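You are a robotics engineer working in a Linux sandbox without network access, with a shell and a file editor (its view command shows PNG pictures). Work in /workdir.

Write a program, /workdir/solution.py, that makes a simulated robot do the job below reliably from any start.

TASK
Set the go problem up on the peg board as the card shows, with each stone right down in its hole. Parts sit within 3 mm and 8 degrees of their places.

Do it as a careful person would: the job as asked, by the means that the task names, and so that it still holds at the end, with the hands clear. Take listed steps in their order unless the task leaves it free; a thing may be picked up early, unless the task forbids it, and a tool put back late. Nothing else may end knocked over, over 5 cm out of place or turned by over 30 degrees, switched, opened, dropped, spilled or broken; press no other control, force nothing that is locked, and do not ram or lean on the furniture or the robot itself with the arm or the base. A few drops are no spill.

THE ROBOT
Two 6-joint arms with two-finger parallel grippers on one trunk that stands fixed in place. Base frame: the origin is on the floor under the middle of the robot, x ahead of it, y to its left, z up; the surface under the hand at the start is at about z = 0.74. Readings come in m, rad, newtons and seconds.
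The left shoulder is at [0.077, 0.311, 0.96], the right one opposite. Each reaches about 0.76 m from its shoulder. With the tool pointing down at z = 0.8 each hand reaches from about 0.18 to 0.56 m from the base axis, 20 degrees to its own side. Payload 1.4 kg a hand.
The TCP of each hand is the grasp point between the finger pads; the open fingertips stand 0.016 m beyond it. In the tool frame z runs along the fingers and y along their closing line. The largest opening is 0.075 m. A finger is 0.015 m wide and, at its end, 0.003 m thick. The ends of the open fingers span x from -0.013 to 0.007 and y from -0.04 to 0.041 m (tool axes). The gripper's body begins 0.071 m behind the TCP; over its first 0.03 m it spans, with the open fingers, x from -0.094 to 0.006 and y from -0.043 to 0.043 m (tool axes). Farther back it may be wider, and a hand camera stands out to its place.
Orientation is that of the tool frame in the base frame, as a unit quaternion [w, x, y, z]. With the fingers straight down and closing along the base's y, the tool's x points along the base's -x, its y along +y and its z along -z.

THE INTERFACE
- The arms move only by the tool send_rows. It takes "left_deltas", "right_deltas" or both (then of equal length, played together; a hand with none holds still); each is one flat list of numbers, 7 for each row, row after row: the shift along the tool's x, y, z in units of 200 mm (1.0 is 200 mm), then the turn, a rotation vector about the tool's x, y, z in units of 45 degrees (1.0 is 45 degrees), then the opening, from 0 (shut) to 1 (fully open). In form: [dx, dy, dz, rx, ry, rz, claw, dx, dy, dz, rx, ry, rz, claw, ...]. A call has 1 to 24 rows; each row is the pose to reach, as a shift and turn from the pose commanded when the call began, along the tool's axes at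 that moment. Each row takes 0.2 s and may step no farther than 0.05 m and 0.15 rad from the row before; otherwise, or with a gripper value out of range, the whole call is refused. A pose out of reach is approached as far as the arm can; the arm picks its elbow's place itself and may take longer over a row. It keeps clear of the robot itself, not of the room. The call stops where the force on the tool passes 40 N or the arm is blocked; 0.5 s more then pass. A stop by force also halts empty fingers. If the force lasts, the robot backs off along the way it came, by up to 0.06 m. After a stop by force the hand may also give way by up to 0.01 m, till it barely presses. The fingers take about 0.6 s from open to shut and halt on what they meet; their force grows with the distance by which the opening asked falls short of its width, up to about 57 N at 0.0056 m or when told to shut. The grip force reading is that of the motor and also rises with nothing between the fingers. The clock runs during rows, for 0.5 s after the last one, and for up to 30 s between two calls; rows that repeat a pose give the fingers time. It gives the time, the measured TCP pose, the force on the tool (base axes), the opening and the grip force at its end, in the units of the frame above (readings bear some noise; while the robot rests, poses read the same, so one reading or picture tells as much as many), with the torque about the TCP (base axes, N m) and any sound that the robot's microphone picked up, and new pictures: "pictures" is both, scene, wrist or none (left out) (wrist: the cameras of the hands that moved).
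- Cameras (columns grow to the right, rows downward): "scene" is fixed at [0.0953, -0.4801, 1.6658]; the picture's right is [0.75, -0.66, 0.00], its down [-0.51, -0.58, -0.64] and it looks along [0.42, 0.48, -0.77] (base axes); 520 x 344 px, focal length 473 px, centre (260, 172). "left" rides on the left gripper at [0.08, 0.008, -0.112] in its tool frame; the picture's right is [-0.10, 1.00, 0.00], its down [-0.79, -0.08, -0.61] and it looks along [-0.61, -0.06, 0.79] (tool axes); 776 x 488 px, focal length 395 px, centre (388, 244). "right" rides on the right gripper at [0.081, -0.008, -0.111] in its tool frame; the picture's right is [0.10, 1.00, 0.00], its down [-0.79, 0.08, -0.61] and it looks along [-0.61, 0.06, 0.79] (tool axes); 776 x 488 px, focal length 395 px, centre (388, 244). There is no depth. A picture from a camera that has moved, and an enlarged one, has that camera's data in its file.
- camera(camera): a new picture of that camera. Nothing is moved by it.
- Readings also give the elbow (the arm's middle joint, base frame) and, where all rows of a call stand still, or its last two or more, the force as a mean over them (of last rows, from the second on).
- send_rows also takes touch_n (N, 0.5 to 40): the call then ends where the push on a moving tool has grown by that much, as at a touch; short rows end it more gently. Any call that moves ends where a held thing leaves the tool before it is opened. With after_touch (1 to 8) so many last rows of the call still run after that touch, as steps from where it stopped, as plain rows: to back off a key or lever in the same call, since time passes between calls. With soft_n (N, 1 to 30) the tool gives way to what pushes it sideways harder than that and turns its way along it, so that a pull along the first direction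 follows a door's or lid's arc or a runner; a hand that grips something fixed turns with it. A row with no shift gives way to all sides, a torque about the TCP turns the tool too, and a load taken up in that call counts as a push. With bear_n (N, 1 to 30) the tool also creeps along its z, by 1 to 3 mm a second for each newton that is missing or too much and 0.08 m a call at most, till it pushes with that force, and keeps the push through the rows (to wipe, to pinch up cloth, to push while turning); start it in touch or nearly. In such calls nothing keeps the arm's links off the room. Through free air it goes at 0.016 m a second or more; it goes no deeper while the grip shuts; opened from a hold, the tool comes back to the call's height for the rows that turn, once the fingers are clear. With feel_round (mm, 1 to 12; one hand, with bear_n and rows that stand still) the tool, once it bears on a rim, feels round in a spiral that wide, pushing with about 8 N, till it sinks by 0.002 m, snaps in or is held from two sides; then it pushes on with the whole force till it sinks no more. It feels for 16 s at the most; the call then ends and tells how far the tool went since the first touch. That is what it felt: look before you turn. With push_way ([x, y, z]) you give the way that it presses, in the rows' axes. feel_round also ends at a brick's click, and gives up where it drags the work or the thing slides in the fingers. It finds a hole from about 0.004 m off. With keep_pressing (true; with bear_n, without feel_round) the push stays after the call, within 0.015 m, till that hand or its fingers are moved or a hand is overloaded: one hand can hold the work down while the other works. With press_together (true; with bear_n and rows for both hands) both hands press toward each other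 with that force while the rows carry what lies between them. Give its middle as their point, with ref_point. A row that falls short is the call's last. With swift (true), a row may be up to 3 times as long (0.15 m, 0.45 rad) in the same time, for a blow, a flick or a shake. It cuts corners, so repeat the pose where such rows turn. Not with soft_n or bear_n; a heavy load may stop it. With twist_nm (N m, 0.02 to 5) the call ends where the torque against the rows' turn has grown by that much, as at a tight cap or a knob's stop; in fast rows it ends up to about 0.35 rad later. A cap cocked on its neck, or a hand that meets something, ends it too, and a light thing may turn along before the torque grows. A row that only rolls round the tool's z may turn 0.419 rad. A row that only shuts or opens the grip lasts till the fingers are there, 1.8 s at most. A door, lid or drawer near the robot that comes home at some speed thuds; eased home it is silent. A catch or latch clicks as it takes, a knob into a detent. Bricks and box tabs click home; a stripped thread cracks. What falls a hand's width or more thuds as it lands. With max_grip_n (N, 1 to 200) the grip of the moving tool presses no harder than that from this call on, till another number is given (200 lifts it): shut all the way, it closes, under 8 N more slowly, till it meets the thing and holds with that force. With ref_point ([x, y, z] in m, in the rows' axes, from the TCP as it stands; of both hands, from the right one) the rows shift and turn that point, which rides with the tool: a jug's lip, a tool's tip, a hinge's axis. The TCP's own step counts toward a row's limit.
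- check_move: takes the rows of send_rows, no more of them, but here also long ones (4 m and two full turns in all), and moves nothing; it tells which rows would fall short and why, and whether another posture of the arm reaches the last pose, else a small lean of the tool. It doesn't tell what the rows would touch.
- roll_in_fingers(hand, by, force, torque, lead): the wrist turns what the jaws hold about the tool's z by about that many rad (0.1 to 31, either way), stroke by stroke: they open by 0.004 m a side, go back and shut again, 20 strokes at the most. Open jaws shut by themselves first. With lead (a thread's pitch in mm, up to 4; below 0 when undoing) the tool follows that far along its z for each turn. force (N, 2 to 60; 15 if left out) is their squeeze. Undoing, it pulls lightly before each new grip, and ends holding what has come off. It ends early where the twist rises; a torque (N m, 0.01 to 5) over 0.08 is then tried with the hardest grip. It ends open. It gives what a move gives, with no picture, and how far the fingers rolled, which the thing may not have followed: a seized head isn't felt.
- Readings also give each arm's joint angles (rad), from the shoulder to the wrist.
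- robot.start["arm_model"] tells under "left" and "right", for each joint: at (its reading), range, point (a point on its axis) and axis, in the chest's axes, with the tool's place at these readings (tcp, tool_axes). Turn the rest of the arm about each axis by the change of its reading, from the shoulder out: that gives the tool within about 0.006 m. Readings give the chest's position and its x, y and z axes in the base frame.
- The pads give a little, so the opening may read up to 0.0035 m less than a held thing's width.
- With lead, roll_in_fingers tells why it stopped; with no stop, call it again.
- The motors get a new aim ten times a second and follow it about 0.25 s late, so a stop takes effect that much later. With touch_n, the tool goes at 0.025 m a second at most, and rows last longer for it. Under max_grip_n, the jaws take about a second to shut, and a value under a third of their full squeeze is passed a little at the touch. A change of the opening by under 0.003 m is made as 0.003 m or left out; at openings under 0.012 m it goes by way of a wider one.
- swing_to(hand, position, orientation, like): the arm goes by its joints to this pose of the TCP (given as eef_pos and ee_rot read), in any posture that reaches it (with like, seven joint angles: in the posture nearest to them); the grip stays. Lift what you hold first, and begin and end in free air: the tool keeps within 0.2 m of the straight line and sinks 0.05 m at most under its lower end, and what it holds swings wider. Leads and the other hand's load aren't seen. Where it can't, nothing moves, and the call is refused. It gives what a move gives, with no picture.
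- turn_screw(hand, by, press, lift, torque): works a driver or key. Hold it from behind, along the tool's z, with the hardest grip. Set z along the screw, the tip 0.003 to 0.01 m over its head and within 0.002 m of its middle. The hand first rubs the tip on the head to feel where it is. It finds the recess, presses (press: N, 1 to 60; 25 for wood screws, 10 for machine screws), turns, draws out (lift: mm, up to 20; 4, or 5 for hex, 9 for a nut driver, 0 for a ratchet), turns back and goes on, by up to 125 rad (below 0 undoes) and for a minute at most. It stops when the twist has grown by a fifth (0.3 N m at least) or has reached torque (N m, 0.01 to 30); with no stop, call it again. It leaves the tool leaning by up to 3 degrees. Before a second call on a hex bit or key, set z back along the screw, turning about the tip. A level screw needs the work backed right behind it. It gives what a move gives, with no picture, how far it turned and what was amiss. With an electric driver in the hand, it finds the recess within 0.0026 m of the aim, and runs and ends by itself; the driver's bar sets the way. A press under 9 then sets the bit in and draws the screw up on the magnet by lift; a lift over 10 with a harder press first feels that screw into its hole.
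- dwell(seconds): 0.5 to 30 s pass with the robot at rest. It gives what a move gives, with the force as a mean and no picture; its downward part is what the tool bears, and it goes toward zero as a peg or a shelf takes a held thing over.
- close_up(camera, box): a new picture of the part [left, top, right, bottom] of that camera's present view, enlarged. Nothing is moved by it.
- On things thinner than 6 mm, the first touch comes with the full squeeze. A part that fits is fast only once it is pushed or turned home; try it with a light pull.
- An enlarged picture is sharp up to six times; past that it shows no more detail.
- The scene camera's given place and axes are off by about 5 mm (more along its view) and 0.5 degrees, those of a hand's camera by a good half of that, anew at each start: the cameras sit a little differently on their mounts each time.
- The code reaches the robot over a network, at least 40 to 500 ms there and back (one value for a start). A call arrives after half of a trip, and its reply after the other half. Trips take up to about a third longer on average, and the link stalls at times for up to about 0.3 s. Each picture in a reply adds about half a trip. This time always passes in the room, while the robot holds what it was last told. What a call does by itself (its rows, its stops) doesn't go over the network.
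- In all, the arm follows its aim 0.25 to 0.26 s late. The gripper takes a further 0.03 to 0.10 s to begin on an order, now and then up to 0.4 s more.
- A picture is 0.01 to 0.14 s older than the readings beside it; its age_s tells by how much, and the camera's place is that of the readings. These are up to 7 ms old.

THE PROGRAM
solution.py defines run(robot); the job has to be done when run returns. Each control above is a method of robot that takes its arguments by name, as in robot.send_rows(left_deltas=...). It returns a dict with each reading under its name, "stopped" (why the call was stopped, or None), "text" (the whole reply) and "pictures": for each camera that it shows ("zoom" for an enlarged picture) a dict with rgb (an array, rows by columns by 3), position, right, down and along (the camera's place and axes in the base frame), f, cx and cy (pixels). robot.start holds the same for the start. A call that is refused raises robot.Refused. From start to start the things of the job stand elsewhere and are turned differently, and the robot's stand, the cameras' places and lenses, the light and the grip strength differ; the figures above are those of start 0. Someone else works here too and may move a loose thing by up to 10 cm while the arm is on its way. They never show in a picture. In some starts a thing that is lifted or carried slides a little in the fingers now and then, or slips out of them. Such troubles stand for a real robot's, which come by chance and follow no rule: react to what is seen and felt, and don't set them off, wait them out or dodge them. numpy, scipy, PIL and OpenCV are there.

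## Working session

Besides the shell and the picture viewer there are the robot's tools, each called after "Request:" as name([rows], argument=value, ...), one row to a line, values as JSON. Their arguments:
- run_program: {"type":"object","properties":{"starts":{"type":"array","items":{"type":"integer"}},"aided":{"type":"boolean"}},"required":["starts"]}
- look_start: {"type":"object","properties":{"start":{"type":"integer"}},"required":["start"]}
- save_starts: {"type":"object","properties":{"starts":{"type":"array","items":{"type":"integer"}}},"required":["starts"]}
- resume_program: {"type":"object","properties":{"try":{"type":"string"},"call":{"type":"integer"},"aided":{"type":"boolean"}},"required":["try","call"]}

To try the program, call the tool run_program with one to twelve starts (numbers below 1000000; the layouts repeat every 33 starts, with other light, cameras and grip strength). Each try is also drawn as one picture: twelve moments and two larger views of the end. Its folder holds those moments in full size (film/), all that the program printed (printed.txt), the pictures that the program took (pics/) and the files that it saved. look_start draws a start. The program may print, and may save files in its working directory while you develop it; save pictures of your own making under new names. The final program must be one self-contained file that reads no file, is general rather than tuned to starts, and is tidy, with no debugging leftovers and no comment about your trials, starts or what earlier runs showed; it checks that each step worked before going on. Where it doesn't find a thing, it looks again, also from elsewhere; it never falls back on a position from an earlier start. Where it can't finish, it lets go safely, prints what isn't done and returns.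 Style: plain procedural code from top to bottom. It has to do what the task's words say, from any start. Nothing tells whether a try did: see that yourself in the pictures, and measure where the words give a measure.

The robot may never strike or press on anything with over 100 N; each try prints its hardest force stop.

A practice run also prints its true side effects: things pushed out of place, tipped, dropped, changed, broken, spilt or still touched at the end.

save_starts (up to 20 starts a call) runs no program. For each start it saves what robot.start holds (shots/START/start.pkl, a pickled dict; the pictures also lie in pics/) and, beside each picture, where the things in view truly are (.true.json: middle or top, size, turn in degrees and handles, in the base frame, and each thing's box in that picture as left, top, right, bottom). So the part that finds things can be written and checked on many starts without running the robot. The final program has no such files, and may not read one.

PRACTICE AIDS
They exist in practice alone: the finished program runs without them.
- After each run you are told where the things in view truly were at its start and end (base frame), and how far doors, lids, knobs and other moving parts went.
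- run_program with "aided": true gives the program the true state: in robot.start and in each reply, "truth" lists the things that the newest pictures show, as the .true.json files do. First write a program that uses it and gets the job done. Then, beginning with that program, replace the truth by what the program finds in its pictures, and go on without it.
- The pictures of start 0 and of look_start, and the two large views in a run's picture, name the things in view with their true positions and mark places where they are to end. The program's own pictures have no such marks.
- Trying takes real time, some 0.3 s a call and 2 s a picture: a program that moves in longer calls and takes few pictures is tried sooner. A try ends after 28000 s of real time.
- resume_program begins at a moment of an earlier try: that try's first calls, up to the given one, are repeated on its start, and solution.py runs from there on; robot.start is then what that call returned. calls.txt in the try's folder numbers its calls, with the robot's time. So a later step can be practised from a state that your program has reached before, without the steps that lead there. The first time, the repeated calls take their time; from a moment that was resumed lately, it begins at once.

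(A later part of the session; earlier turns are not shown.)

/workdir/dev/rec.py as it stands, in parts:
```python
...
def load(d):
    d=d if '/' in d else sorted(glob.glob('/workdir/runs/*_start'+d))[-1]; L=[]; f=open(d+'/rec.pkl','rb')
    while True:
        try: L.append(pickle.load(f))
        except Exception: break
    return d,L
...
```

```bash
cd /workdir; cat dev/p5.py; cat dev/hook.py dev/build.sh dev/rec.py dev/ed.py
```

```text
# ------------------------------------------------------------------------------------------ moving stones

def trim_of(arm, view):
    """What has to be added to the model's joint angles for the arm to get there, as seen from this view."""
    return arm["aim"] - motor_joints(arm, tool_in(arm, view))


def along_sight(view, point, z):
    """The shift along the line of sight that takes the point to the height z."""
    return at_height(view, project(view, point), z) - point


def refind(arm, stone, slack):
    """Looks at a resting stone. Returns the view, and the stone's pose as seen from it."""
    centre, R = stone["pose"]
    view = close_up(arm, look(arm), centre, 0.07)
    pose = slide_outline(view, stone["pose"], slack)[1], R
    for reach in (1.5 * MM, 0.5 * MM):
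        pose = fit_stone(view, pose, 4 * MM, 0.01 * DEG if stone["seated"] else 3 * DEG, reach)
    fit, size = stone_match(view, pose)
    log('refind',stone['colour'],'match %.2f size %.0f'%(fit/max(size,1),size),'off',(pose[0]-centre)/MM,'axis %.1f'%(np.arccos(min(1,pose[1][:,2]@R[:,2]))/DEG),'B' if view['on_board'] is not None else '-',LAST[0])  # DEV
    if fit < 0.2 * max(size, 45) or pose[1][:, 2] @ R[:, 2] < np.cos(12 * DEG) or abs(pose[0][2] - centre[2]) > 8 * MM:
        raise Trouble(f"a {stone['colour']} stone is not where it was")
    return view, (pose[0] + along_sight(view, pose[0], centre[2]) * (0.5 if view["on_board"] is None else 1), R)


def see_held(arm):
    """Looks at the stone in the fingers and updates its pose in the tool frame. Returns the view."""
    if arm["gap"] < 11 * MM:
        raise Trouble("a stone has left the fingers")
    held, view = arm["held"], look(arm)
    tool = tool_in(arm, view)
    expected = compose(tool, held["pose"])
    view = close_up(arm, view, expected[0] - 4 * MM * expected[1][:, 2], 0.055)
    best = -np.inf, 0, None
    for axes in ([expected[1][:, 2]], all_axes(260)):
        guesses = [(*slide_outline(view, with_axis(expected[0], axis), 7 * MM), axis) for axis in axes]
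        for _, centre, axis in sorted(guesses, key=lambda guess: -guess[0])[:5]:
            pose = centre, turn(np.cross(expected[1][:, 2], axis)) @ expected[1] if len(axes) == 1 else with_axis(centre, axis)[1]
            for reach in (2 * MM, 0.8 * MM, 0.4 * MM):
                pose = fit_stone(view, pose, 4 * MM, 8 * DEG, reach)
            best = max(best, (*stone_match(view, pose), pose), key=lambda result: result[0])
        if best[0] > 0.42 * max(best[1], 60):
            break
    fit, size, pose = best
    new = compose(inverse(tool), (pose[0] + held["depth"] * unit(pose[0] - view["pose"][0]), pose[1]))
    log('held',held['colour'],'match %.2f size %.0f'%(fit/max(size,1),size),'at',new[0]/MM,'lean',np.array(lean_in_hand(new))/DEG,'gap %.1f'%(arm['gap']/MM),'full' if len(axes)>1 else '',LAST[0])  # DEV
    held["seen"] = fit > 0.22 * max(size, 45) and np.linalg.norm(new[0] - 12 * MM * UP) < 15 * MM
    if held["seen"]:
        held["pose"] = new
    return view


def pick(arm, stone, grip, gap):
    """Takes hold of the stone with the tool at the pose grip in the stone's frame, and lifts it."""
    goal = motor_joints(arm, compose(stone["pose"], grip))
    travel(use(arm), rise(arm, goal)[-1], gap)
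    view, pose = refind(arm, stone, 9 * MM)
    for _ in range(4):
        goal = motor_joints(arm, compose(pose, grip)) + trim_of(arm, view)
        above = rise(arm, goal)[::-1]
        if height_over_things(arm, arm["aim"]) < -10 * MM:
            move(arm, rise(arm, arm["aim"]), step=0.012)
        settle(arm, above[0], above[1:-2])
        move(arm, above[-2:] + [goal], step=0.005, rest=1)
        view, pose = refind(arm, dict(stone, pose=(pose[0] + along_sight(view, pose[0], stone["pose"][0][2]), pose[1])), 6 * MM)
        tool = tool_in(arm, view)
        miss = compose(pose, grip)[0] - tool[0]
        log('grip miss',(miss@tool[1])/MM,'z %.1f'%(miss[2]/MM),'read-aim',(pose_at(arm['base'],arm['read'])[0]-pose_at(arm['base'],arm['aim'])[0])/MM)  # DEV
        if abs(miss[2]) < 1.3 * MM and np.all(np.abs(miss @ tool[1]) < [2 * MM, 1.5 * MM, 2.5 * MM]):
            break
    else:
        raise Trouble("the fingers did not get to the stone")
    send(arm, [arm["aim"]] * 4, 0.008)
    WORLD["stones"] = [other for other in WORLD["stones"] if other is not stone]
    if not 11 * MM < arm["gap"] < 27 * MM:
        raise Trouble("the fingers shut on nothing")
    centre, R = compose(inverse(tool), pose)
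    arm["held"] = {"colour": stone["colour"], "pose": (centre * [1, 0, 1], R), "depth": 0.0}
    log('shut gap %.1f'%(arm['gap']/MM),'expect',centre/MM,np.array(lean_in_hand((centre,R)))/DEG)  # DEV
    up = rise(arm, arm["aim"])
    move(arm, up + up[-1:], step=0.005)
    see_held(arm)


def let_go(arm, gap):
    """Opens the fingers and rises clear of the stone."""
    arm["held"] = None
    send(arm, [arm["aim"]] * 3, gap)
    move(arm, rise(arm, arm["aim"]), step=0.008)


def joints_for(arm, pose, height):
    """The model's joint angles that hold the stone so high over the pose."""
    return motor_joints(arm, holding((pose[0] + height * UP, pose[1]), arm["held"]["pose"]))


def hover_over(arm, hole):
    """Brings the held stone's peg just over the hole. Returns the last view and the plan, or None where that fails."""
    held, board, planned = arm["held"], None, None
    for attempt in range(10):
        if WORLD["board"] is not board or np.abs(placed(held["pose"], -PEG_TIP * UP) - planned).max() > 2 * MM:
            board, planned = WORLD["board"], placed(held["pose"], -PEG_TIP * UP)
            _, seat, gap = plan_setting(arm, held["pose"], hole, variety=0.02 + 0.2 * attempt)
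            if seat is None:
                return None
            over = hole_place(hole) + (PEG_TIP + 4 * MM) * UP, seat[1]
            travel(arm, joints_for(arm, over, 8 * MM))
        view = see_held(arm)
        if view["on_board"] is None or not held["seen"]:
            board = None
        if WORLD["board"] is board:
            now = compose(tool_in(arm, view), held["pose"])
            miss = placed(now, -PEG_TIP * UP) - hole_place(hole)
            log('hover miss',miss/MM,'tilt %.1f'%(tilt_of(now)/DEG),'trim',trim_of(arm,view)/DEG)  # DEV
            if np.linalg.norm(miss[:2]) < 0.6 * MM and tilt_of(now) < 2.5 * DEG and miss[2] < 7 * MM:
                return view, seat, gap
            settle(arm, joints_for(arm, (over[0], turn(np.cross(now[1][:, 2], UP)) @ now[1]), 0) + trim_of(arm, view))
    return None


def sink(arm, view, depth):
    """Lowers the tool by the depth from where the view has it. Returns a new view and how far the tool went down."""
    before = tool_in(arm, view)[0][2], true_pose(arm, arm["read"])[0][2]
    rep = move(arm, straight(arm, arm["aim"], -depth * UP), step=0.002, rest=1)
    seen = look(arm)
    log('sink %.1f'%(depth/MM),'seen',(tool_in(arm,seen)[0]-tool_in(arm,view)[0])/MM,'read %.1f'%((true_pose(arm,arm['read'])[0][2]-before[1])/MM),'B' if seen['on_board'] is not None else '-','F',rep[arm['name']+'_force'])  # DEV
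    if view["on_board"] is None or seen["on_board"] is None:
        return seen, before[1] - true_pose(arm, arm["read"])[0][2]
    return seen, before[0] - tool_in(arm, seen)[0][2]


def check_seat(arm, stone):
    """Makes sure that the stone sits right down in its hole."""
    settle(arm, arm["aim"])
    view, pose = refind(arm, stone, 7 * MM)
    if view["on_board"] is None and view_of(arm, pose[0], [0.2, 0.24], lambda sights: np.abs(sights[:, 2] + 0.75)):
        view, pose = refind(arm, stone, 7 * MM)
    log('seat off',(pose[0]-stone['pose'][0])/MM)  # DEV
    if view["on_board"] is None or np.linalg.norm(pose[0] - stone["pose"][0]) > 1.5 * MM:
        raise Trouble(f"the stone at {hole_name(stone['hole'])} is not right down")


def set_in(arm, hole):
    """Sets the held stone in the hole. Returns whether it has left the fingers."""
    held = arm["held"]
    for _ in range(4):
        ready = hover_over(arm, hole)
        if ready is None:
            return False
        view, seat, gap = ready
        height = placed(compose(tool_in(arm, view), held["pose"]), -PEG_TIP * UP)[2] - BOARD_Z
        view, sunk = sink(arm, view, height + 6 * MM)
        if sunk > height + 3 * MM:
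            sink(arm, view, height - sunk + PEG_TIP - (seat[0][2] - BOARD_Z) + 0.3 * MM)
            let_go(arm, gap)
            stone = new_stone(held["colour"], (hole_place(hole) + SEATED * UP, np.eye(3)))
            note(stone)
            check_seat(arm, stone)
            return True
        # The peg stands on the board, which tells how far from the camera it truly is.
        view = see_held(arm)
        tip = placed(compose(tool_in(arm, view), held["pose"]), -PEG_TIP * UP)
        held["depth"] += np.clip(along_sight(view, tip, BOARD_Z) @ unit(tip - view["pose"][0]), -2.5 * MM, 2.5 * MM)
        log('MISSED hole, depth %.1f'%(held['depth']/MM))  # DEV
    return False


def lay_down(arm):
    """Lays the held stone on free table and looks how it has come to lie."""
    pose = plan_laying(arm, arm["held"]["pose"])
    log('lay at',pose[0],'tilt %.0f'%(tilt_of(pose)/DEG))  # DEV
    travel(arm, joints_for(arm, pose, 20 * MM))
    view = see_held(arm)
    now = compose(tool_in(arm, view), arm["held"]["pose"])
    drop = now[0][2] - TABLE_Z - resting_height(tilt_of(now))
    move(arm, straight(arm, arm["aim"], -drop * UP), step=0.004, rest=1)
    let_go(arm, arm["gap"] + 10 * MM)
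    stone = inspect(now[0] - drop * UP)
    if stone is None:
        raise Trouble("a stone that was laid down is not there")
    note(stone)


def put_away(arm, hole):
    """Brings the held stone a step nearer to the hole: into it, into a spare hole, or onto the table."""
    lean, askew = lean_in_hand(arm["held"]["pose"])
    if LEAST_LEAN - 8 * DEG < lean < 48 * DEG and askew < 20 * DEG:
        if any(set_in(arm, place) for place in [hole] + spare_holes()[:3]):
            return
    lay_down(arm)


# ------------------------------------------------------------------------------------------------ the job

def sight_board(arm, place, heading, slant):
    """Looks at the board from about this pose and fits the arms anew. Returns the worst misfit."""
    pose = np.array(place), tool_turn(heading * DEG * arm["side"], slant * DEG)
    while joint_room(arm, motor_joints(arm, pose)) < 0.1 and np.linalg.norm((arm["base"] - pose[0])[:2]) > 0.25:
        pose[0][:2] += 0.01 * unit((arm["base"] - pose[0])[:2])
    tips = arm["fingertips"] is None and len(arm["sightings"]) >= 3
    travel(use(arm), motor_joints(arm, pose), FULL_OPENING if tips else IDLE_OPENING)
    view = look(arm)
    if tips:
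        find_fingertips(arm, view)
    if view["on_board"] is None:
        return 0.0
    if WORLD["board"] is None:
        move_board(compose(view["pose"], inverse(view["on_board"])))
    balance_colours(arm, view)
    arm["sightings"].append((arm["aim"], view["on_board"]))
    return fit_arms()


def calibrate(robot):
    """Finds the board and the errors of both arms. It begins anew if the sightings disagree, as when the board is moved."""
    for attempt in range(4):
        WORLD.update(board=None, calibrated=False)
        for name, arm in ARMS.items():
            arm.update({key: value for key, value in new_arm(robot, name).items() if key in CALIBRATED})
        misfit = 0.0
        for arm in ARMS.values():
            for x, y, z in ((0.4, 0.12, 0.9), (0.44, 0.02, 0.88), (0.36, 0.2, 0.9), (0.34, 0, 0.88)):
                if WORLD["board"] is None:
                    sight_board(arm, (x, y * arm["side"], z), -25, 5)
            for x, y, z, heading, slant in CALIBRATION_VIEWS:
                if WORLD["board"] is not None and misfit < 5:
                    misfit = sight_board(arm, WORLD["board"][0] + [x, y * arm["side"], z], heading, slant)
            log(arm['name'],'misfit %.1f'%misfit,len(arm['sightings']),'joint',arm['joint_error']/DEG,'tips',arm['fingertips'] is not None,WORLD['board'] and WORLD['board'][0])  # DEV
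        if misfit < 5 and all(len(arm["sightings"]) >= 5 and arm["fingertips"] is not None for arm in ARMS.values()):
            break
    else:
        raise Trouble("the board was not found")
    WORLD["calibrated"] = True
    for arm in ARMS.values():
        picture = robot.start["pictures"][arm["name"]]
        arm["lens"] = lens_of(picture)
        arm["free"] = free_mask(arm, arm["lens"], picture["rgb"].shape[:2], 30 * MM)


def read_problem():
    """Reads the card from as many sides as it takes to see every point of its diagram."""
    points = {}
    for height, aside, heading, slant in ((0.93, 0.1, 10, 63), (0.95, 0.16, 12, 68), (0.93, 0.02, 15, 66), (0.97, 0.2, 0, 55)):
        for arm in list(ARMS.values())[::-1]:
            place = [min(WORLD["board"][0][0] - 0.13, 0.42), WORLD["board"][0][1] + aside * arm["side"], height]
            q = motor_joints(arm, (np.array(place), tool_turn(heading * DEG * arm["side"], slant * DEG)))
            if joint_room(arm, q) > 0.05:
                travel(use(arm), q, IDLE_OPENING)
                points.update(read_card(arm, look(arm)))
            if len(points) == 81:
                return {hole: colour for hole, colour in sorted(points.items()) if colour}
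    raise Trouble("the card could not be read")


def open_holes():
    """The holes of the problem that lack their stone."""
    set_up = {stone["hole"]: stone["colour"] for stone in WORLD["stones"]}
    return [hole for hole, colour in WORLD["wanted"].items() if set_up.get(hole) != colour]


def next_move():
    """The arm, stone, grip, opening and hole for the next move, or None."""
    spare = [stone for stone in WORLD["stones"] if WORLD["wanted"].get(stone["hole"]) != stone["colour"]]

    def urgency(stone):
        in_rack = stone["seated"] and not stone["hole"]
        return failures_at(stone["pose"][0]), in_rack, not stone["hole"], np.linalg.norm(stone["pose"][0] - WORLD["last_place"])

    for stone in sorted(spare, key=urgency):
        others = [other["pose"][0] for other in WORLD["stones"] if other is not stone] + [np.zeros(3)]
        holes = [hole for hole in open_holes() if WORLD["wanted"][hole] == stone["colour"]
                 and np.linalg.norm(others - hole_place(hole), axis=1).min() > 24 * MM]
        for hole in holes:
            plans = [(*plan_grip(arm, stone, hole), arm) for arm in ARMS.values()
                     if np.linalg.norm((arm["base"] - stone["pose"][0])[:2]) < 0.72]
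            cost, grip, gap, arm = min(plans, key=lambda plan: plan[0], default=(np.inf, None, None, None))
            if cost < np.inf:
                log('PLAN',stone['colour'],stone['pose'][0],'tilt %.0f'%(tilt_of(stone['pose'])/DEG),'->',hole_name(hole),arm['name'],'cost %.2f'%cost,'lean',np.array(lean_in_hand(inverse(grip)))/DEG,'gap %.0f'%(gap/MM))  # DEV
                return arm, stone, grip, gap, hole
            if not stone["hole"]:
                break
    return None


def recover(arm):
    """Puts down or lets go of whatever is in the fingers, and rises."""
    for _ in range(3):
        try:
            if arm["held"] and arm["gap"] > 11 * MM:
                lay_down(arm)
            elif arm["opening"] < 11 * MM or height_over_things(arm, arm["aim"]) < -10 * MM:
                let_go(arm, max(arm["gap"] + 5 * MM, arm["opening"], 22 * MM))
            return
        except Trouble as trouble:
            print(trouble)


def set_problem_up():
    """Moves stones till a fresh look over the table finds nothing more to do."""
    known, fresh, searches = False, False, 0
    for _ in range(MOST_MOVES):
        log('stones',' '.join(s['colour'][0]+(hole_name(s['hole']) if s['hole'] else 'R' if s['seated'] else '%.0f'%(tilt_of(s['pose'])/DEG)) for s in WORLD['stones']),'racks',len(WORLD['racks']))  # DEV
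        step = next_move() if known else None
        try:
            if step:
                arm, stone, grip, gap, hole = step
                pick(arm, stone, grip, gap)
                put_away(arm, hole)
                fresh, WORLD["last_place"] = False, true_pose(arm, arm["aim"])[0]
            elif fresh and (not open_holes() or searches > 3):
                return
            else:
                searches += fresh
                survey(searches)
                known = fresh = True
        except Trouble as trouble:
            print(trouble)
            log('TROUBLE',trouble)  # DEV
            WORLD["failures"] += [step[1]["pose"][0]] if step else []
            known = fresh = False
            for arm in ARMS.values():
                recover(arm)


def run(robot):
    WORLD.update(board=None, calibrated=False, card=None, racks=[], stones=[], wanted={}, failures=[], surveys=0,
                 last_place=np.zeros(3))
    ARMS.update({name: new_arm(robot, name) for name in ("left", "right")})
    try:
        calibrate(robot)
        WORLD["wanted"] = read_problem()
        set_problem_up()
    except Trouble as trouble:
        print(trouble)
    for arm in ARMS.values():
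        park(arm)
    missing = open_holes()
    print("not set: " + " ".join(map(hole_name, missing)) if missing else "the problem is set up")

import os, pickle, glob, sys, time, traceback, copy
np.set_printoptions(precision=3,suppress=True,linewidth=200)
LAST=[None,None,0.0,0]; LIVE='runs' in os.getcwd(); OUT=open('out.txt','w') if LIVE else sys.stdout
REC=open('rec.pkl','wb') if LIVE else None
def log(*a): print(f'[{LAST[2]:.0f} #{LAST[3]}]',*a,file=OUT,flush=True)
def _state(): return dict(WORLD),{n:{k:v for k,v in a.items() if k not in('robot','free','sightings')} for n,a in ARMS.items()}
def _strip(rep):
    rep=dict(rep); rep['pictures']={n:dict({k:v for k,v in p.items() if k!='rgb'},file=max(glob.glob('pics/*_'+n+'.png'),key=lambda f:int(os.path.basename(f).split('_')[0]),default=None)) for n,p in rep.get('pictures',{}).items()}; return rep
class Spy:
    def __init__(s,r):
        s.r=r; s.start=r.start; s.Refused=r.Refused
        if REC: pickle.dump(('start',None,r.start,None),REC)
    def __getattr__(s,k):
        f=getattr(s.r,k)
        def g(**kw):
            LAST[3]+=1
            try: rep=f(**kw)
            except s.Refused as e:
                log('REFUSED',k,str(e)[:200])
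                if REC: pickle.dump((k,kw,e.args,None),REC)
                raise
            if REC:
                st=_strip(rep); pickle.dump((k,kw,st,(_state(),[f.name for f in traceback.extract_stack()[-8:-1]])),REC); REC.flush()
                for p in st['pictures'].values(): LAST[0]=p['file']
            LAST[1]=rep.get('truth',LAST[1]); LAST[2]=rep.get('time_s',LAST[2]); return rep
        return g
_run=run
def run(robot):
    try: return _run(Spy(robot))
    except Exception: log(traceback.format_exc()); raise
#!/bin/sh
# dev build: with logging; "final": without
cd /workdir
if [ "$1" = final ]; then cat dev/p[1-5].py | grep -v '# DEV$' > solution.py; else cat dev/p[1-5].py $1 dev/hook.py > solution.py; fi
python3 -m py_compile solution.py && wc -l solution.py
import pickle,sys,glob,os,time,numpy as np,cv2
for _p in sorted(glob.glob('/workdir/dev/p[1-5].py')): exec(open(_p).read())
np.set_printoptions(precision=3,suppress=True,linewidth=200)
LAST=[None]*4
def log(*a): print(*a)
def load(d):
    d=d if '/' in d else sorted(glob.glob('/workdir/runs/*_start'+d))[-1]; L=[]; f=open(d+'/rec.pkl','rb')
    while True:
        try: L.append(pickle.load(f))
        except Exception: break
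    return d,L
def restore(L,n,robot=None):
    import copy
    W,A=copy.deepcopy(L[n][3][0]); WORLD.clear(); WORLD.update(W); ARMS.clear(); ARMS.update(A)
    for a in ARMS.values():
        a['robot']=robot; a['sightings']=[]
        if 'lens' in a: a['free']=free_mask(a,a['lens'],(488,776),.03)
def picture(d,L,n):
    p=list(L[n][2]['pictures'].values())[0]; return dict(p,rgb=cv2.imread(d+'/'+p['file'])[...,::-1].copy())
class Play:
    def __init__(s,d,L,n): s.d,s.L,s.n=d,L,n
    def camera(s,camera): s.n+=1; assert s.L[s.n-1][0]=='camera'; LAST[0]=picture(s.d,s.L,s.n-1)['file']; return {'pictures':{camera:picture(s.d,s.L,s.n-1)}}
    def close_up(s,camera,box): s.n+=1; assert s.L[s.n-1][0]=='close_up'; LAST[0]=picture(s.d,s.L,s.n-1)['file']; return {'pictures':{'zoom':picture(s.d,s.L,s.n-1)}}
def view_at(d,L,n):
    """arm, wide view, zoom (or None) of camera call n"""
    restore(L,n,Play(d,L,n)); arm=ARMS[L[n][1]['camera']]; v=look(arm); z=None
    if n+1<len(L) and L[n+1][0]=='close_up': z=dict(new_view(arm,picture(d,L,n+1),v['pose']),on_board=v['on_board'])
    return arm,v,z
def tile(ims,cols,out='/workdir/v.png',scale=1):
    ims=[cv2.resize(np.clip(i,0,255).astype(np.uint8),None,fx=scale,fy=scale,interpolation=cv2.INTER_AREA) for i in ims]
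    h=max(i.shape[0] for i in ims); w=max(i.shape[1] for i in ims); M=np.zeros((h*-(-len(ims)//cols),w*cols,3),np.uint8)
    for k,i in enumerate(ims):
        i=i if i.ndim==3 else np.dstack([i]*3); M[k//cols*h:k//cols*h+i.shape[0],k%cols*w:k%cols*w+i.shape[1]]=i
    cv2.imwrite(out,M[...,::-1])
def draw(view,pose=None,text='',gain=1):
    im=np.clip(view['rgb']*gain,0,255).astype(np.uint8).copy()
    if pose is not None:
        P,_,w=stone_outline(view,pose,.7*MM)
        for p in project(view,P[w>0]): cv2.circle(im,(int(p[0]),int(p[1])),2,(255,0,0),-1)
    cv2.putText(im,text,(5,30),0,1,(255,255,0),2); return im
def rows_of(L,n):
    name=[k for k in L[n][1] if k.endswith('deltas')][0][:-7]; a=L[n][3][0][1][name]; D=np.array(L[n][1][name+'_deltas']).reshape(-1,7)
    p0,R0=pose_at(a['base'],a['aim']); return name,joints_at(a['base'],(p0+D[:,:3]@R0.T*.2,R0@turn(D[:,3:6]*45*DEG)))
import glob
def sub(old,new):
    hits=[f for f in sorted(glob.glob('/workdir/dev/p[1-5].py')) if old in open(f).read()]
    assert len(hits)==1 and open(hits[0]).read().count(old)==1,(hits,old[:80])
    s=open(hits[0]).read(); open(hits[0],'w').write(s.replace(old,new))
def fn(name,new):
    """replace a whole top-level function (new='' deletes it)"""
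    import re
    hits=[f for f in sorted(glob.glob('/workdir/dev/p[1-5].py')) if '\ndef '+name+'(' in open(f).read()]
    assert len(hits)==1,(name,hits)
    s=open(hits[0]).read(); a=s.index('\ndef '+name+'(')+1; m=re.search(r'\n\n\n(?=\S)',s[a:]); b=a+m.start() if m else len(s.rstrip('\n'))
    s=s[:a]+new.strip('\n')+s[b:] if new else s[:a]+s[b:].lstrip('\n')
    open(hits[0],'w').write(s)
```

```bash
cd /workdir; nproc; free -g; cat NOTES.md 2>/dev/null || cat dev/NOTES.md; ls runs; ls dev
```

```text
2
               total        used        free      shared  buff/cache   available
Mem:               3           0           3           0           0           3
Swap:              0           0           0
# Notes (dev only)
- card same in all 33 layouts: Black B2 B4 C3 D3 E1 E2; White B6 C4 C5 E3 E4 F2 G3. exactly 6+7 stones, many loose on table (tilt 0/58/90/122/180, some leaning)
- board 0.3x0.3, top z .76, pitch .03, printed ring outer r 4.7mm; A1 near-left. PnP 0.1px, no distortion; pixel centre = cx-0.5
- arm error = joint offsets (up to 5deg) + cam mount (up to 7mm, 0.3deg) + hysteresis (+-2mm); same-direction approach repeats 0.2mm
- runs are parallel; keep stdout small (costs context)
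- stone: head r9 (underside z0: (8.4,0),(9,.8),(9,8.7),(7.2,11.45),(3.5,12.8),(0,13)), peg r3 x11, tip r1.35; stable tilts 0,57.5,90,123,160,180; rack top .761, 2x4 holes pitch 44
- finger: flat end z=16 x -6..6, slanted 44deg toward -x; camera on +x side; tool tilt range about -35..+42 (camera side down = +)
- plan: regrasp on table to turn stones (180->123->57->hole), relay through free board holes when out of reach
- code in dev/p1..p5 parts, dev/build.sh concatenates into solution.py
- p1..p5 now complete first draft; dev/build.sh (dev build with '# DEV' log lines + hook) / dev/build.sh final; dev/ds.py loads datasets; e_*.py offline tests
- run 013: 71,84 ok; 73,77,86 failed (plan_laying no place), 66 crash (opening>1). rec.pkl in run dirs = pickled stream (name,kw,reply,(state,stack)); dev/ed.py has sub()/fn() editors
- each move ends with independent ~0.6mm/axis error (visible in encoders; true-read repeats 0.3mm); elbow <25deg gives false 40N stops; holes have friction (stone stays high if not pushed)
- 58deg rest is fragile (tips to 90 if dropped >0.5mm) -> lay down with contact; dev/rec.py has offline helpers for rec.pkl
007_start18
007_start7
008_start35
008_start38
008_start41
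008_start43
008_start44
008_start45
008_start48
008_start52
008_start57
008_start60
008_start64
008_start65
009_start36
009_start40
011_start40
012_start1
013_start66
013_start71
013_start73
013_start77
013_start84
013_start86
014_start77
base0.py
build.sh
ds.py
e_bias.py
e_depth0.py
e_plan.py
e_pnp.py
e_stone.py
e_survey.py
ed.py
hook.py
inhand.pkl
kin0.py
mk_seated.py
mm.py
p1.py
p2.py
p3.py
p4.py
p5.py
rec.py
refinds.pkl
rp009.py
stone0.py
t_cal.py
t_rep.py
t_short.py
vis0.py
```

```bash
cd /workdir; cut -c1-200 runs/013_start71/out.txt | head -150
```

```text
[44 #20] left misfit 2.9 9 joint [ 0.     0.193 -0.322 -0.03   1.665  2.714] tips True [ 0.515 -0.018  0.76 ]
[89 #39] right misfit 2.9 8 joint [ 0.334 -0.232  0.041  0.095 -2.679 -3.877] tips True [ 0.511 -0.023  0.76 ]
[105 #46] stones  racks 0
[170 #76] survey 0 racks [array([0.5  , 0.251, 0.761]), array([ 0.52 , -0.26 ,  0.761])] seated 9 inspect [array([0.484, 0.148]), array([ 0.5  , -0.238]), array([ 0.422, -0.318]), array([ 0.454, -0.23
[196 #87] inspect [ 0.422 -0.318  0.753] -> white [ 0.423 -0.321  0.755] tilt 1 match 0.47 pics/112_zoom.png
[211 #96] inspect [ 0.738 -0.25   0.753] -> None [ 0.744 -0.253  0.75 ] tilt 149 match 0.22 pics/122_zoom.png
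[235 #107] inspect [ 0.5   -0.238  0.769] -> white [ 0.501 -0.239  0.766] tilt 1 match 0.50 pics/135_zoom.png
[256 #117] inspect [ 0.454 -0.238  0.769] -> white [ 0.456 -0.239  0.765] tilt 0 match 0.49 pics/146_zoom.png
[284 #129] inspect [0.484 0.148 0.753] -> black [0.489 0.148 0.747] tilt 58 match 0.54 pics/160_zoom.png
[284 #129] stones bR bR bR bR bR wR wR wR wR w1 wR wR b58 racks 2
[284 #129] PLAN black [0.489 0.148 0.75 ] tilt 58 -> B2 left cost 0.80 lean [37.5  0. ] gap 26
[295 #133] refind black match 0.47 size 145 off [-0.271  1.866 -7.24 ] axis 1.8 - pics/165_zoom.png
[301 #137] refind black match 0.48 size 141 off [-0.324  0.756 -3.668] axis 1.4 - pics/169_zoom.png
[301 #137] grip miss [ 0.737  0.35  -1.633] z 1.8 read-aim [-0.27  -1.348  2.397]
[310 #142] refind black match 0.49 size 141 off [-0.425  0.281 -4.233] axis 0.5 - pics/175_zoom.png
[310 #142] grip miss [0.298 0.537 0.409] z -0.3 read-aim [ 0.133 -0.324  1.916]
[313 #143] shut gap 16.2 expect [ 1.798  0.537 15.207] [37.5  0. ]
[317 #146] held black match 0.55 size 103 at [ 0.88  -0.053 17.192] lean [37.777  0.355] gap 16.2  pics/179_zoom.png
[328 #151] held black match 0.57 size 102 at [ 0.798 -0.049 17.359] lean [37.89  0.35] gap 16.2  pics/185_zoom.png
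[328 #151] hover miss [-2.062  1.223 12.406] tilt 0.5 trim [-0.087  0.379 -0.204 -0.518  0.318  0.071]
[331 #154] held black match 0.53 size 102 at [ 0.924 -0.034 17.107] lean [37.821  0.36 ] gap 16.2  pics/188_zoom.png
[331 #154] hover miss [ 0.568 -0.234  4.263] tilt 0.6 trim [-0.14   0.477 -0.725  0.513  0.393  0.179]
[334 #157] held black match 0.54 size 102 at [ 0.86  -0.039 17.265] lean [37.988  0.307] gap 16.2  pics/191_zoom.png
[334 #157] hover miss [-0.257  1.618  3.282] tilt 0.6 trim [-0.261  0.416 -0.57   0.029  0.427  0.52 ]
[338 #160] held black match 0.54 size 104 at [ 0.905 -0.032 17.153] lean [37.799  0.327] gap 16.2  pics/194_zoom.png
[338 #160] hover miss [ 0.109 -0.374  4.574] tilt 0.2 trim [-0.251  0.441 -0.419 -0.176  0.45   0.45 ]
[341 #162] sink 10.6 seen [  0.866   0.011 -10.527] read -10.5 B F [0.2, -0.1, 1.9]
[343 #164] sink 5.3 seen [ 0.512 -2.214 -5.941] read -5.4 - F [-1.0, 0.0, 1.5]
[349 #169] refind black match 0.56 size 81 off [ 1.65  -0.348 -1.067] axis 0.0 B pics/204_zoom.png
[349 #169] seat off [0.008 0.228 0.   ]
[349 #169] stones bR bR bR bR bR wR wR wR wR w1 wR wR bB2 racks 2
[349 #169] PLAN white [ 0.423 -0.321  0.756] tilt 1 -> B6 right cost 0.42 lean [32.5  0. ] gap 26
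[360 #173] refind white match 0.42 size 122 off [ 1.56   0.141 -1.396] axis 0.5 - pics/208_zoom.png
[366 #177] refind white match 0.43 size 132 off [ 0.142  1.645 -2.983] axis 0.9 - pics/213_zoom.png
[366 #177] grip miss [ 2.341  0.188 -0.499] z -0.8 read-aim [-0.337 -0.643  1.429]
[374 #182] refind white match 0.44 size 134 off [ 1.201  6.254 -2.389] axis 1.1 - pics/218_zoom.png
[374 #182] grip miss [-0.837  0.68   0.162] z 0.3 read-aim [ 0.189 -1.19   0.618]
[377 #183] shut gap 16.2 expect [ 0.663  0.68  14.684] [32.5  0. ]
[381 #186] held white match 0.51 size 89 at [-0.546  0.032 16.893] lean [32.016  1.145] gap 16.2  pics/222_zoom.png
[389 #190] held white match 0.47 size 89 at [-0.955  0.15  17.557] lean [31.793  1.213] gap 16.2  pics/227_zoom.png
[389 #190] hover miss [-0.299 -1.048  8.091] tilt 0.4 trim [ 0.033 -0.508  0.392 -0.463  0.041 -0.275]
[392 #193] held white match 0.47 size 89 at [-0.998  0.12  17.615] lean [31.882  1.216] gap 16.2  pics/230_zoom.png
[392 #193] hover miss [-1.016  0.525  4.335] tilt 0.1 trim [-0.074 -0.295  0.055 -0.327  0.095 -0.109]
[396 #196] held white match 0.47 size 89 at [-0.811  0.152 17.35 ] lean [32.029  0.934] gap 16.2  pics/233_zoom.png
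[396 #196] hover miss [-0.122 -2.084  5.703] tilt 0.4 trim [ 0.108 -0.037 -0.018 -0.663 -0.101 -0.441]
[399 #199] held white match 0.49 size 89 at [-0.783  0.094 17.299] lean [32.084  1.199] gap 16.2  pics/236_zoom.png
[399 #199] hover miss [-0.41   0.377  4.8  ] tilt 0.3 trim [ 0.003 -0.013  0.125 -0.866  0.18   0.002]
[402 #201] sink 10.8 seen [  1.24    0.849 -11.232] read -10.6 B F [-0.4, 0.0, 0.9]
[405 #203] sink 4.9 seen [ 0.121  0.172 -5.361] read -5.5 B F [0.1, -0.3, 1.7]
[411 #208] refind white match 0.49 size 83 off [ 0.217  0.644 -0.538] axis 0.0 B pics/246_zoom.png
[411 #208] seat off [-0.386  0.133  0.   ]
[411 #208] stones bR bR bR bR bR wR wR wR wR wR wR bB2 wB6 racks 2
[411 #208] PLAN black [0.522 0.229 0.766] tilt 0 -> B4 left cost 0.57 lean [22.5  0. ] gap 26
[426 #214] refind black match 0.58 size 99 off [0.69  2.216 0.11 ] axis 0.0 - pics/252_zoom.png
[432 #218] refind black match 0.62 size 58 off [-0.78   0.344 -3.404] axis 0.0 - pics/257_zoom.png
[432 #218] grip miss [2.542 0.96  0.849] z -1.8 read-aim [-0.259 -1.024  2.236]
[440 #223] refind black match 0.62 size 58 off [ 1.265  3.416 -2.74 ] axis 0.0 - pics/262_zoom.png
[440 #223] grip miss [ 0.433 -0.385 -0.539] z 0.3 read-aim [-0.158 -0.493  1.691]
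[443 #224] shut gap 16.2 expect [ 1.933 -0.385 13.425] [22.5  0. ]
[446 #227] held black match 0.60 size 81 at [ 1.57  -0.02  15.118] lean [22.047  0.301] gap 16.2  pics/266_zoom.png
[452 #230] held black match 0.57 size 81 at [ 1.565 -0.063 15.107] lean [22.234  0.535] gap 16.2  pics/269_zoom.png
[452 #230] hover miss [-0.121 -0.485 12.501] tilt 0.5 trim [ 0.016 -0.156  0.441 -0.465  0.089 -0.027]
[455 #233] held black match 0.60 size 81 at [ 1.425 -0.087 15.25 ] lean [23.733  0.76 ] gap 16.2  pics/273_zoom.png
[455 #233] hover miss [0.207 0.24  4.648] tilt 1.3 trim [-0.026  0.114  0.078 -0.088  0.072  0.023]
[458 #235] sink 10.6 seen [ 0.271  0.507 -9.581] read -9.5 B F [1.2, -0.1, 1.4]
[460 #237] sink 6.4 seen [ 0.103 -0.137 -5.682] read -5.7 B F [-0.3, -0.9, 1.5]
[467 #242] refind black match 0.57 size 60 off [ 2.279  0.08  -1.716] axis 0.0 B pics/282_zoom.png
[467 #242] seat off [ 0.583 -0.112  0.   ]
[467 #242] stones bR bR bR bR wR wR wR wR wR wR bB2 wB6 bB4 racks 2
[467 #242] PLAN black [0.434 0.227 0.766] tilt 0 -> C3 left cost 0.57 lean [22.5  0. ] gap 26
[476 #246] refind black match 0.57 size 54 off [ 0.985 -0.731 -4.41 ] axis 0.0 - pics/286_zoom.png
[482 #250] refind black match 0.54 size 54 off [ 0.002 -5.552 -4.445] axis 0.0 - pics/291_zoom.png
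[482 #250] grip miss [-0.26   0.324  0.127] z -0.0 read-aim [-0.498 -0.953  2.518]
[484 #251] shut gap 16.5 expect [ 1.24   0.324 14.091] [22.5  0. ]
[488 #254] held black match 0.62 size 78 at [-0.966 -0.068 16.963] lean [22.994  0.027] gap 16.5  pics/295_zoom.png
[492 #257] held black match 0.61 size 78 at [-1.025 -0.072 17.05 ] lean [22.934  0.178] gap 16.5  pics/298_zoom.png
[492 #257] hover miss [-1.024  0.917 12.794] tilt 0.3 trim [ 0.006  0.259 -0.22  -0.15  -0.131 -0.095]
[496 #260] held black match 0.60 size 78 at [-0.99  -0.072 17.002] lean [23.014  0.512] gap 16.5  pics/301_zoom.png
[496 #260] hover miss [0.257 0.609 3.933] tilt 0.2 trim [-0.056  0.345 -0.413  0.034 -0.146  0.073]
[499 #263] held black match 0.62 size 77 at [-0.985 -0.066 16.987] lean [23.07   0.062] gap 16.5  pics/304_zoom.png
[499 #263] hover miss [-0.765  0.532  4.583] tilt 0.4 trim [-0.002  0.25  -0.013 -0.67  -0.26   0.046]
[503 #266] held black match 0.61 size 77 at [-1.301 -0.111 17.395] lean [23.63   0.245] gap 16.5  pics/307_zoom.png
[503 #266] hover miss [ 0.926 -1.258  2.734] tilt 0.3 trim [-0.134  0.041  0.03  -0.305  0.136  0.074]
[506 #269] held black match 0.62 size 77 at [-1.107 -0.096 17.138] lean [23.288  0.077] gap 16.5  pics/311_zoom.png
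[506 #269] hover miss [-0.984  0.792  4.661] tilt 0.2 trim [-0.135  0.098  0.1   -0.685  0.137 -0.047]
[510 #272] held black match 0.60 size 77 at [-0.904 -0.061 16.87 ] lean [23.209  0.07 ] gap 16.5  pics/314_zoom.png
[510 #272] hover miss [ 1.583 -0.755  4.076] tilt 0.1 trim [-0.09  -0.116  0.441 -0.595  0.019 -0.142]
[513 #275] held black match 0.61 size 78 at [-1.077 -0.079 17.13 ] lean [22.83   0.496] gap 16.5  pics/317_zoom.png
[513 #275] hover miss [-1.153  0.362  3.869] tilt 0.4 trim [-0.041  0.129  0.027 -0.478 -0.087  0.026]
[517 #278] held black match 0.59 size 77 at [-0.948 -0.064 16.935] lean [23.136  0.026] gap 16.5  pics/320_zoom.png
[517 #278] hover miss [1.458 0.428 4.49 ] tilt 0.5 trim [-0.18  -0.119  0.576 -0.888  0.03   0.222]
[520 #281] held black match 0.59 size 77 at [-0.886 -0.051 16.838] lean [23.377  0.248] gap 16.5  pics/323_zoom.png
[520 #281] hover miss [-1.381  0.111  4.517] tilt 0.2 trim [-0.146  0.29  -0.097 -0.429  0.135 -0.116]
[524 #284] held black match 0.61 size 77 at [-0.954 -0.06  16.947] lean [23.066  0.046] gap 16.5  pics/326_zoom.png
[524 #284] hover miss [-0.881 -1.165  2.881] tilt 0.2 trim [ 0.154  0.113  0.017 -0.46  -0.235 -0.252]
[532 #289] held black match 0.63 size 77 at [-0.98  -0.057 16.987] lean [23.078  0.01 ] gap 16.5  pics/331_zoom.png
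[532 #289] hover miss [-0.186  1.692 14.498] tilt 0.3 trim [-0.17   0.199  0.318 -0.847 -0.009 -0.027]
[536 #292] held black match 0.61 size 78 at [-1.043 -0.076 17.079] lean [22.986  0.031] gap 16.5  pics/335_zoom.png
[536 #292] hover miss [-0.203  1.052  3.272] tilt 0.2 trim [-0.143  0.25   0.099 -0.722 -0.311 -0.085]
[539 #295] held black match 0.61 size 77 at [-1.199 -0.105 17.258] lean [23.641  0.263] gap 16.5  pics/338_zoom.png
[539 #295] hover miss [-0.184 -0.775  2.174] tilt 0.6 trim [-0.096 -0.084  0.238 -0.638 -0.203  0.015]
[543 #298] held black match 0.59 size 78 at [-1.191 -0.077 17.301] lean [22.482  0.081] gap 16.5  pics/341_zoom.png
[543 #298] hover miss [0.399 1.219 3.387] tilt 1.1 trim [-0.292 -0.028 -0.009 -0.433 -0.231 -0.015]
[546 #301] held black match 0.63 size 77 at [-1.055 -0.068 17.079] lean [23.268  0.119] gap 16.5  pics/344_zoom.png
[546 #301] hover miss [ 0.038 -1.859  5.614] tilt 0.7 trim [-0.054 -0.07   0.435 -0.792 -0.189  0.148]
[550 #304] held black match 0.61 size 77 at [-0.911 -0.05  16.882] lean [23.334  0.126] gap 16.5  pics/347_zoom.png
[550 #304] hover miss [-0.736  0.747  5.03 ] tilt 0.1 trim [-0.055  0.145  0.29  -0.962 -0.165  0.238]
[553 #307] held black match 0.60 size 78 at [-1.004 -0.037 17.044] lean [22.602  0.482] gap 16.5  pics/350_zoom.png
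[553 #307] hover miss [-0.157  0.482  1.439] tilt 0.7 trim [ 0.005  0.113 -0.254 -0.242 -0.476  0.08 ]
[556 #309] sink 7.4 seen [ 0.593 -0.557 -4.917] read -5.1 B F [-0.2, 0.5, 2.2]
[559 #311] sink 7.8 seen [-0.152 -0.364 -8.418] read -8.4 B F [1.2, -1.3, 3.6]
[565 #316] refind black match 0.54 size 99 off [ 0.064 -0.018 -0.497] axis 0.0 B pics/360_zoom.png
[565 #316] seat off [0.299 0.441 0.   ]
[565 #316] stones bR bR bR wR wR wR wR wR wR bB2 wB6 bB4 bC1 racks 2
[565 #316] PLAN black [0.386 0.024 0.765] tilt 0 -> C3 right cost 0.57 lean [22.5  0. ] gap 26
[583 #322] refind black match 0.50 size 99 off [ 0.257  1.27  -0.519] axis 0.0 B pics/366_zoom.png
[588 #326] refind black match 0.53 size 82 off [ 0.195  1.081 -0.875] axis 0.0 B pics/370_zoom.png
[588 #326] grip miss [0.689 0.244 0.192] z -0.4 read-aim [-0.225 -0.993  1.982]
[591 #327] shut gap 16.2 expect [ 2.172  0.22  14.158] [22.431  0.039]
[595 #330] held black match 0.60 size 84 at [ 1.93   0.089 15.166] lean [22.948  0.007] gap 16.2  pics/375_zoom.png
[600 #333] held black match 0.57 size 84 at [ 1.948  0.078 15.11 ] lean [23.047  0.098] gap 16.2  pics/378_zoom.png
[600 #333] hover miss [-0.735 -1.865 10.412] tilt 0.4 trim [-0.04  -0.022 -0.312  0.086  0.301 -0.299]
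[603 #336] held black match 0.57 size 84 at [ 1.918  0.078 15.152] lean [23.058  0.117] gap 16.2  pics/381_zoom.png
[603 #336] hover miss [ 0.129 -0.415  4.412] tilt 0.2 trim [ 0.043 -0.036 -0.147 -0.178  0.227 -0.126]
[606 #338] sink 10.4 seen [ 0.38   1.329 -9.802] read -9.8 B F [-1.0, 0.3, 1.4]
[609 #340] sink 5.9 seen [ 0.316  0.166 -5.846] read -5.9 B F [0.6, 0.0, 0.7]
[615 #345] refind black match 0.55 size 58 off [ 1.239  1.481 -1.82 ] axis 0.0 B pics/390_zoom.png
[615 #345] seat off [-0.404  0.488  0.   ]
[615 #345] stones bR bR bR wR wR wR wR wR wR bB2 wB6 bB4 bC3 racks 2
[615 #345] PLAN black [0.433 0.271 0.766] tilt 0 -> D3 left cost 0.57 lean [22.5  0. ] gap 26
[628 #350] refind black match 0.56 size 54 off [ 1.686  0.138 -3.932] axis 0.0 - pics/396_zoom.png
[633 #354] refind black match 0.56 size 54 off [ 4.148 -1.512 -4.325] axis 0.0 - pics/400_zoom.png
[633 #354] grip miss [ 0.621 -0.439 -0.045] z -0.2 read-aim [0.052 0.231 1.793]
[636 #355] shut gap 16.2 expect [ 2.121 -0.439 13.919] [22.5  0. ]
[640 #358] held black match 0.61 size 82 at [ 0.645 -0.018 16.365] lean [22.911  0.28 ] gap 16.2  pics/404_zoom.png
[647 #362] held black match 0.62 size 82 at [ 0.594 -0.043 16.445] lean [23.034  0.423] gap 16.2  pics/408_zoom.png
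[647 #362] hover miss [-1.258  1.688 10.578] tilt 0.3 trim [-0.01   0.208 -0.719  0.283 -0.097 -0.213]
[650 #365] held black match 0.56 size 80 at [ 0.203 -0.092 17.039] lean [22.314  0.508] gap 16.2  pics/411_zoom.png
[650 #365] hover miss [0.132 0.366 3.606] tilt 0.5 trim [-0.055  0.516 -1.282  0.735  0.135 -0.122]
[653 #367] sink 9.6 seen [ 1.628  0.547 -7.734] read -7.9 B F [-2.9, 3.3, 1.3]
[656 #369] sink 7.2 seen [-0.058 -0.021 -7.121] read -7.7 B F [-1.0, -0.5, 1.6]
[662 #374] refind black match 0.54 size 85 off [ 1.184  0.659 -0.839] axis 0.0 B pics/421_zoom.png
[662 #374] seat off [0.5   0.129 0.   ]
[662 #374] stones bR bR wR wR wR wR wR wR bB2 wB6 bB4 bC3 bD3 racks 2
[662 #374] PLAN white [ 0.454 -0.238  0.766] tilt 0 -> C4 right cost 0.57 lean [22.5  0. ] gap 26
[676 #379] refind white match 0.40 size 56 off [ 2.883 -1.058 -1.97 ] axis 0.0 - pics/426_zoom.png
[682 #383] refind white match 0.53 size 56 off [ 0.428  2.057 -3.625] axis 0.0 - pics/430_zoom.png
[682 #383] grip miss [1.698 0.061 0.193] z -0.8 read-aim [ 0.265 -0.495  2.313]
[685 #384] shut gap 16.3 expect [ 3.198  0.061 14.157] [22.5  0. ]
[688 #387] held white match 0.55 size 80 at [ 1.197  0.035 14.927] lean [23.322  0.023] gap 16.3  pics/434_zoom.png
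```

```bash
cd /workdir; cat dev/e_pnp.py; ls runs/013_start77 | head; for s in 66 71 73 77 84 86; do echo $s $(ls runs/013_start$s/pics | wc -l) $(tail -1 runs/013_start$s/calls.txt | cut -c1-100); done; df -h . | tail -1; python3 -c "
import pickle
f=open('runs/013_start71/rec.pkl','rb')
for i in range(3): x=pickle.load(f)
print(x[0],x[1]); print({k:(v if k not in('pictures',) else '...') for k,v in x[2].items()})
"
```

```text
exec(open('/workdir/dev/rec.py').read())
def log(*a): pass
for s in ('71','73','77','84','86'):
    d,L=load('/workdir/runs/013_start'+s); prev=None
    for n in range(1,len(L)):
        if L[n][3] and L[n][3][0][0]['calibrated']:
            b=L[n][3][0][0]['board']
            if prev is not None and np.abs(b[0]-prev[0]).max()>1e-6: print(s,n-1,L[n-1][0],L[n-1][3][1][-4:-1],(b[0]-prev[0])[:2]/MM,'%.1f'%(turn_of(b[1]@prev[1].T)[2]/DEG))
            prev=b
d,L=load('/workdir/runs/013_start73')
ims=[]
for n in (674,681,932,950,973,1007):
    while L[n][0]!='camera': n-=1
    arm,v,z=view_at(d,L,n); ims.append(draw(v,None,f"{n} {v['on_board'] is not None} {len(dark_spots(v))}"))
tile(ims,3,scale=.58)
calls.txt
film
film.png
out.txt
pics
printed.txt
rec.pkl
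solution.py
66 6
71 864 813 1371.4 s send_rows
73 1866 1748 2739.6 s send_rows
77 2926 2861 5289.8 s send_rows
84 1588 1552 2524.5 s send_rows
86 1200 1136 1890.4 s send_rows
/dev/vda        252G  4.3G   77G   6% /
send_rows {'left_deltas': [-0.12768701362754345, -0.08941346294860239, 0.011372737101234534, -0.0006017543284005747, -0.011503356649122524, 0.057226026617041084, 0.18666666666666668, -0.24752803654432626, -0.1964774652679066, 0.0247209746281865, 0.0004161972569172251, -0.023043671719402057, 0.11448256996981782, 0.18666666666666668, -0.3571943889571054, -0.32048277208535025, 0.040021791458446816, 0.0030524526324357606, -0.03444711473283551, 0.17176850715760889, 0.18666666666666668, -0.45442507152348605, -0.46041544775396, 0.05725110437718775, 0.007289528585457442, -0.04554046711104357, 0.22908270591343838, 0.18666666666666668, -0.5370667597629573, -0.6149639374216638, 0.0763837116959425, 0.013093952790912085, -0.05615246846927724, 0.2864240142753292, 0.18666666666666668, -0.6031129599751556, -0.7825314352599725, 0.09739330005800118, 0.020416459821844965, -0.06611515245477659, 0.34379125028645824, 0.18666666666666668, -0.6507416227506518, -0.9612534268048242, 0.12025241496944361, 0.02919229017002228, -0.07526516464211229, 0.4011831917652875, 0.18666666666666668, -0.6783505267366572, -1.1490201985572626, 0.14493239634366384, 0.039341590749508305, -0.08344505508808975, 0.45859856618594663, 0.18666666666666668, -0.6845897745957498, -1.3435040162548288, 0.17140328107714864, 0.050769914859575174, -0.09050453827017342, 0.5160360407080672, 0.18666666666666668, -0.6683907846645535, -1.5421905857729068, 0.19963367537135673, 0.06336881909565055, -0.09630171328484376, 0.5734942123939581, 0.18666666666666668, -0.6289912150428728, -1.7424143291014467, 0.22959060016655197, 0.07701655421998252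, -0.10070423736528698, 0.6309715986494162, 0.18666666666666668, -0.6289912150428723, -1.7424143291014464, 0.22959060016655197, 0.07701655421998238, -0.10070423736528644, 0.6309715986494162, 0.18666666666666668, -0.6289912150428723, -1.7424143291014464, 0.22959060016655197, 0.07701655421998238, -0.10070423736528644, 0.6309715986494162, 0.18666666666666668, -0.6484318855613855, -1.7221195153316184, 0.25779795418430923, 0.05575762914396514, -0.10602192589181847, 0.5967032484973035, 0.18666666666666668, -0.6673108717282058, -1.7013760905977349, 0.2859144956376088, 0.03459372439289289, -0.11151517693728988, 0.5624018443018268, 0.18666666666666668, -0.6673108717282058, -1.7013760905977349, 0.2859144956376088, 0.03459372439289289, -0.11151517693728988, 0.5624018443018268, 0.18666666666666668]}
{'stopped': None, 'text': "time_s: 7.2\nleft_eef_pos: [0.3994, 0.1211, 0.9012]\nleft_ee_rot: [0.041, 0.221, 0.974, -0.011]\nleft_force: [0.3, -0.4, 0.5]\nleft_wrist_torque: [0.01, 0.03, -0.02]\nleft_opening: 0.0143\nleft_grasp_force: 0.0\nleft_joint angles: [0.482, 0.55, 0.0, 1.422, 1.082, 1.571, 0.035]\nleft_elbow: [0.2001, 0.227, 1.185]\nright_eef_pos: [0.2708, -0.4303, 1.0089]\nright_ee_rot: [0.045, 0.271, 0.961, -0.015]\nright_force: [-0.4, 0.6, 0.2]\nright_wrist_torque: [-0.01, 0.03, -0.03]\nright_opening: 0.075\nright_grasp_force: 0.1\nright_joint angles: [-0.55, -0.005, 0.0, 1.703, 1.349, 1.576, 0.0]\nright_elbow: [0.076, -0.31, 1.2241]\nleft joints allow a turn about the tool's z of: [2.094, -2.094]\nchest position: [0.0001, 0.0001, 0.9599]\nchest axes: [[1.0, 0.0, 0.0], [0.0, 1.0, 0.0], [0.0, 0.0, 1.0]]", 'time_s': 7.2, 'left_eef_pos': [0.3994, 0.1211, 0.9012], 'left_ee_rot': [0.041, 0.221, 0.974, -0.011], 'left_force': [0.3, -0.4, 0.5], 'left_wrist_torque': [0.01, 0.03, -0.02],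 'left_opening': 0.0143, 'left_grasp_force': 0.0, 'left_joint angles': [0.482, 0.55, 0.0, 1.422, 1.082, 1.571, 0.035], 'left_elbow': [0.2001, 0.227, 1.185], 'right_eef_pos': [0.2708, -0.4303, 1.0089], 'right_ee_rot': [0.045, 0.271, 0.961, -0.015], 'right_force': [-0.4, 0.6, 0.2], 'right_wrist_torque': [-0.01, 0.03, -0.03], 'right_opening': 0.075, 'right_grasp_force': 0.1, 'right_joint angles': [-0.55, -0.005, 0.0, 1.703, 1.349, 1.576, 0.0], 'right_elbow': [0.076, -0.31, 1.2241], "left joints allow a turn about the tool's z of": [2.094, -2.094], 'chest position': [0.0001, 0.0001, 0.9599], 'chest axes': [[1.0, 0.0, 0.0], [0.0, 1.0, 0.0], [0.0, 0.0, 1.0]], 'pictures': '...'}tail: cannot open 'runs/013_start66/calls.txt' for reading: No such file or directory
```

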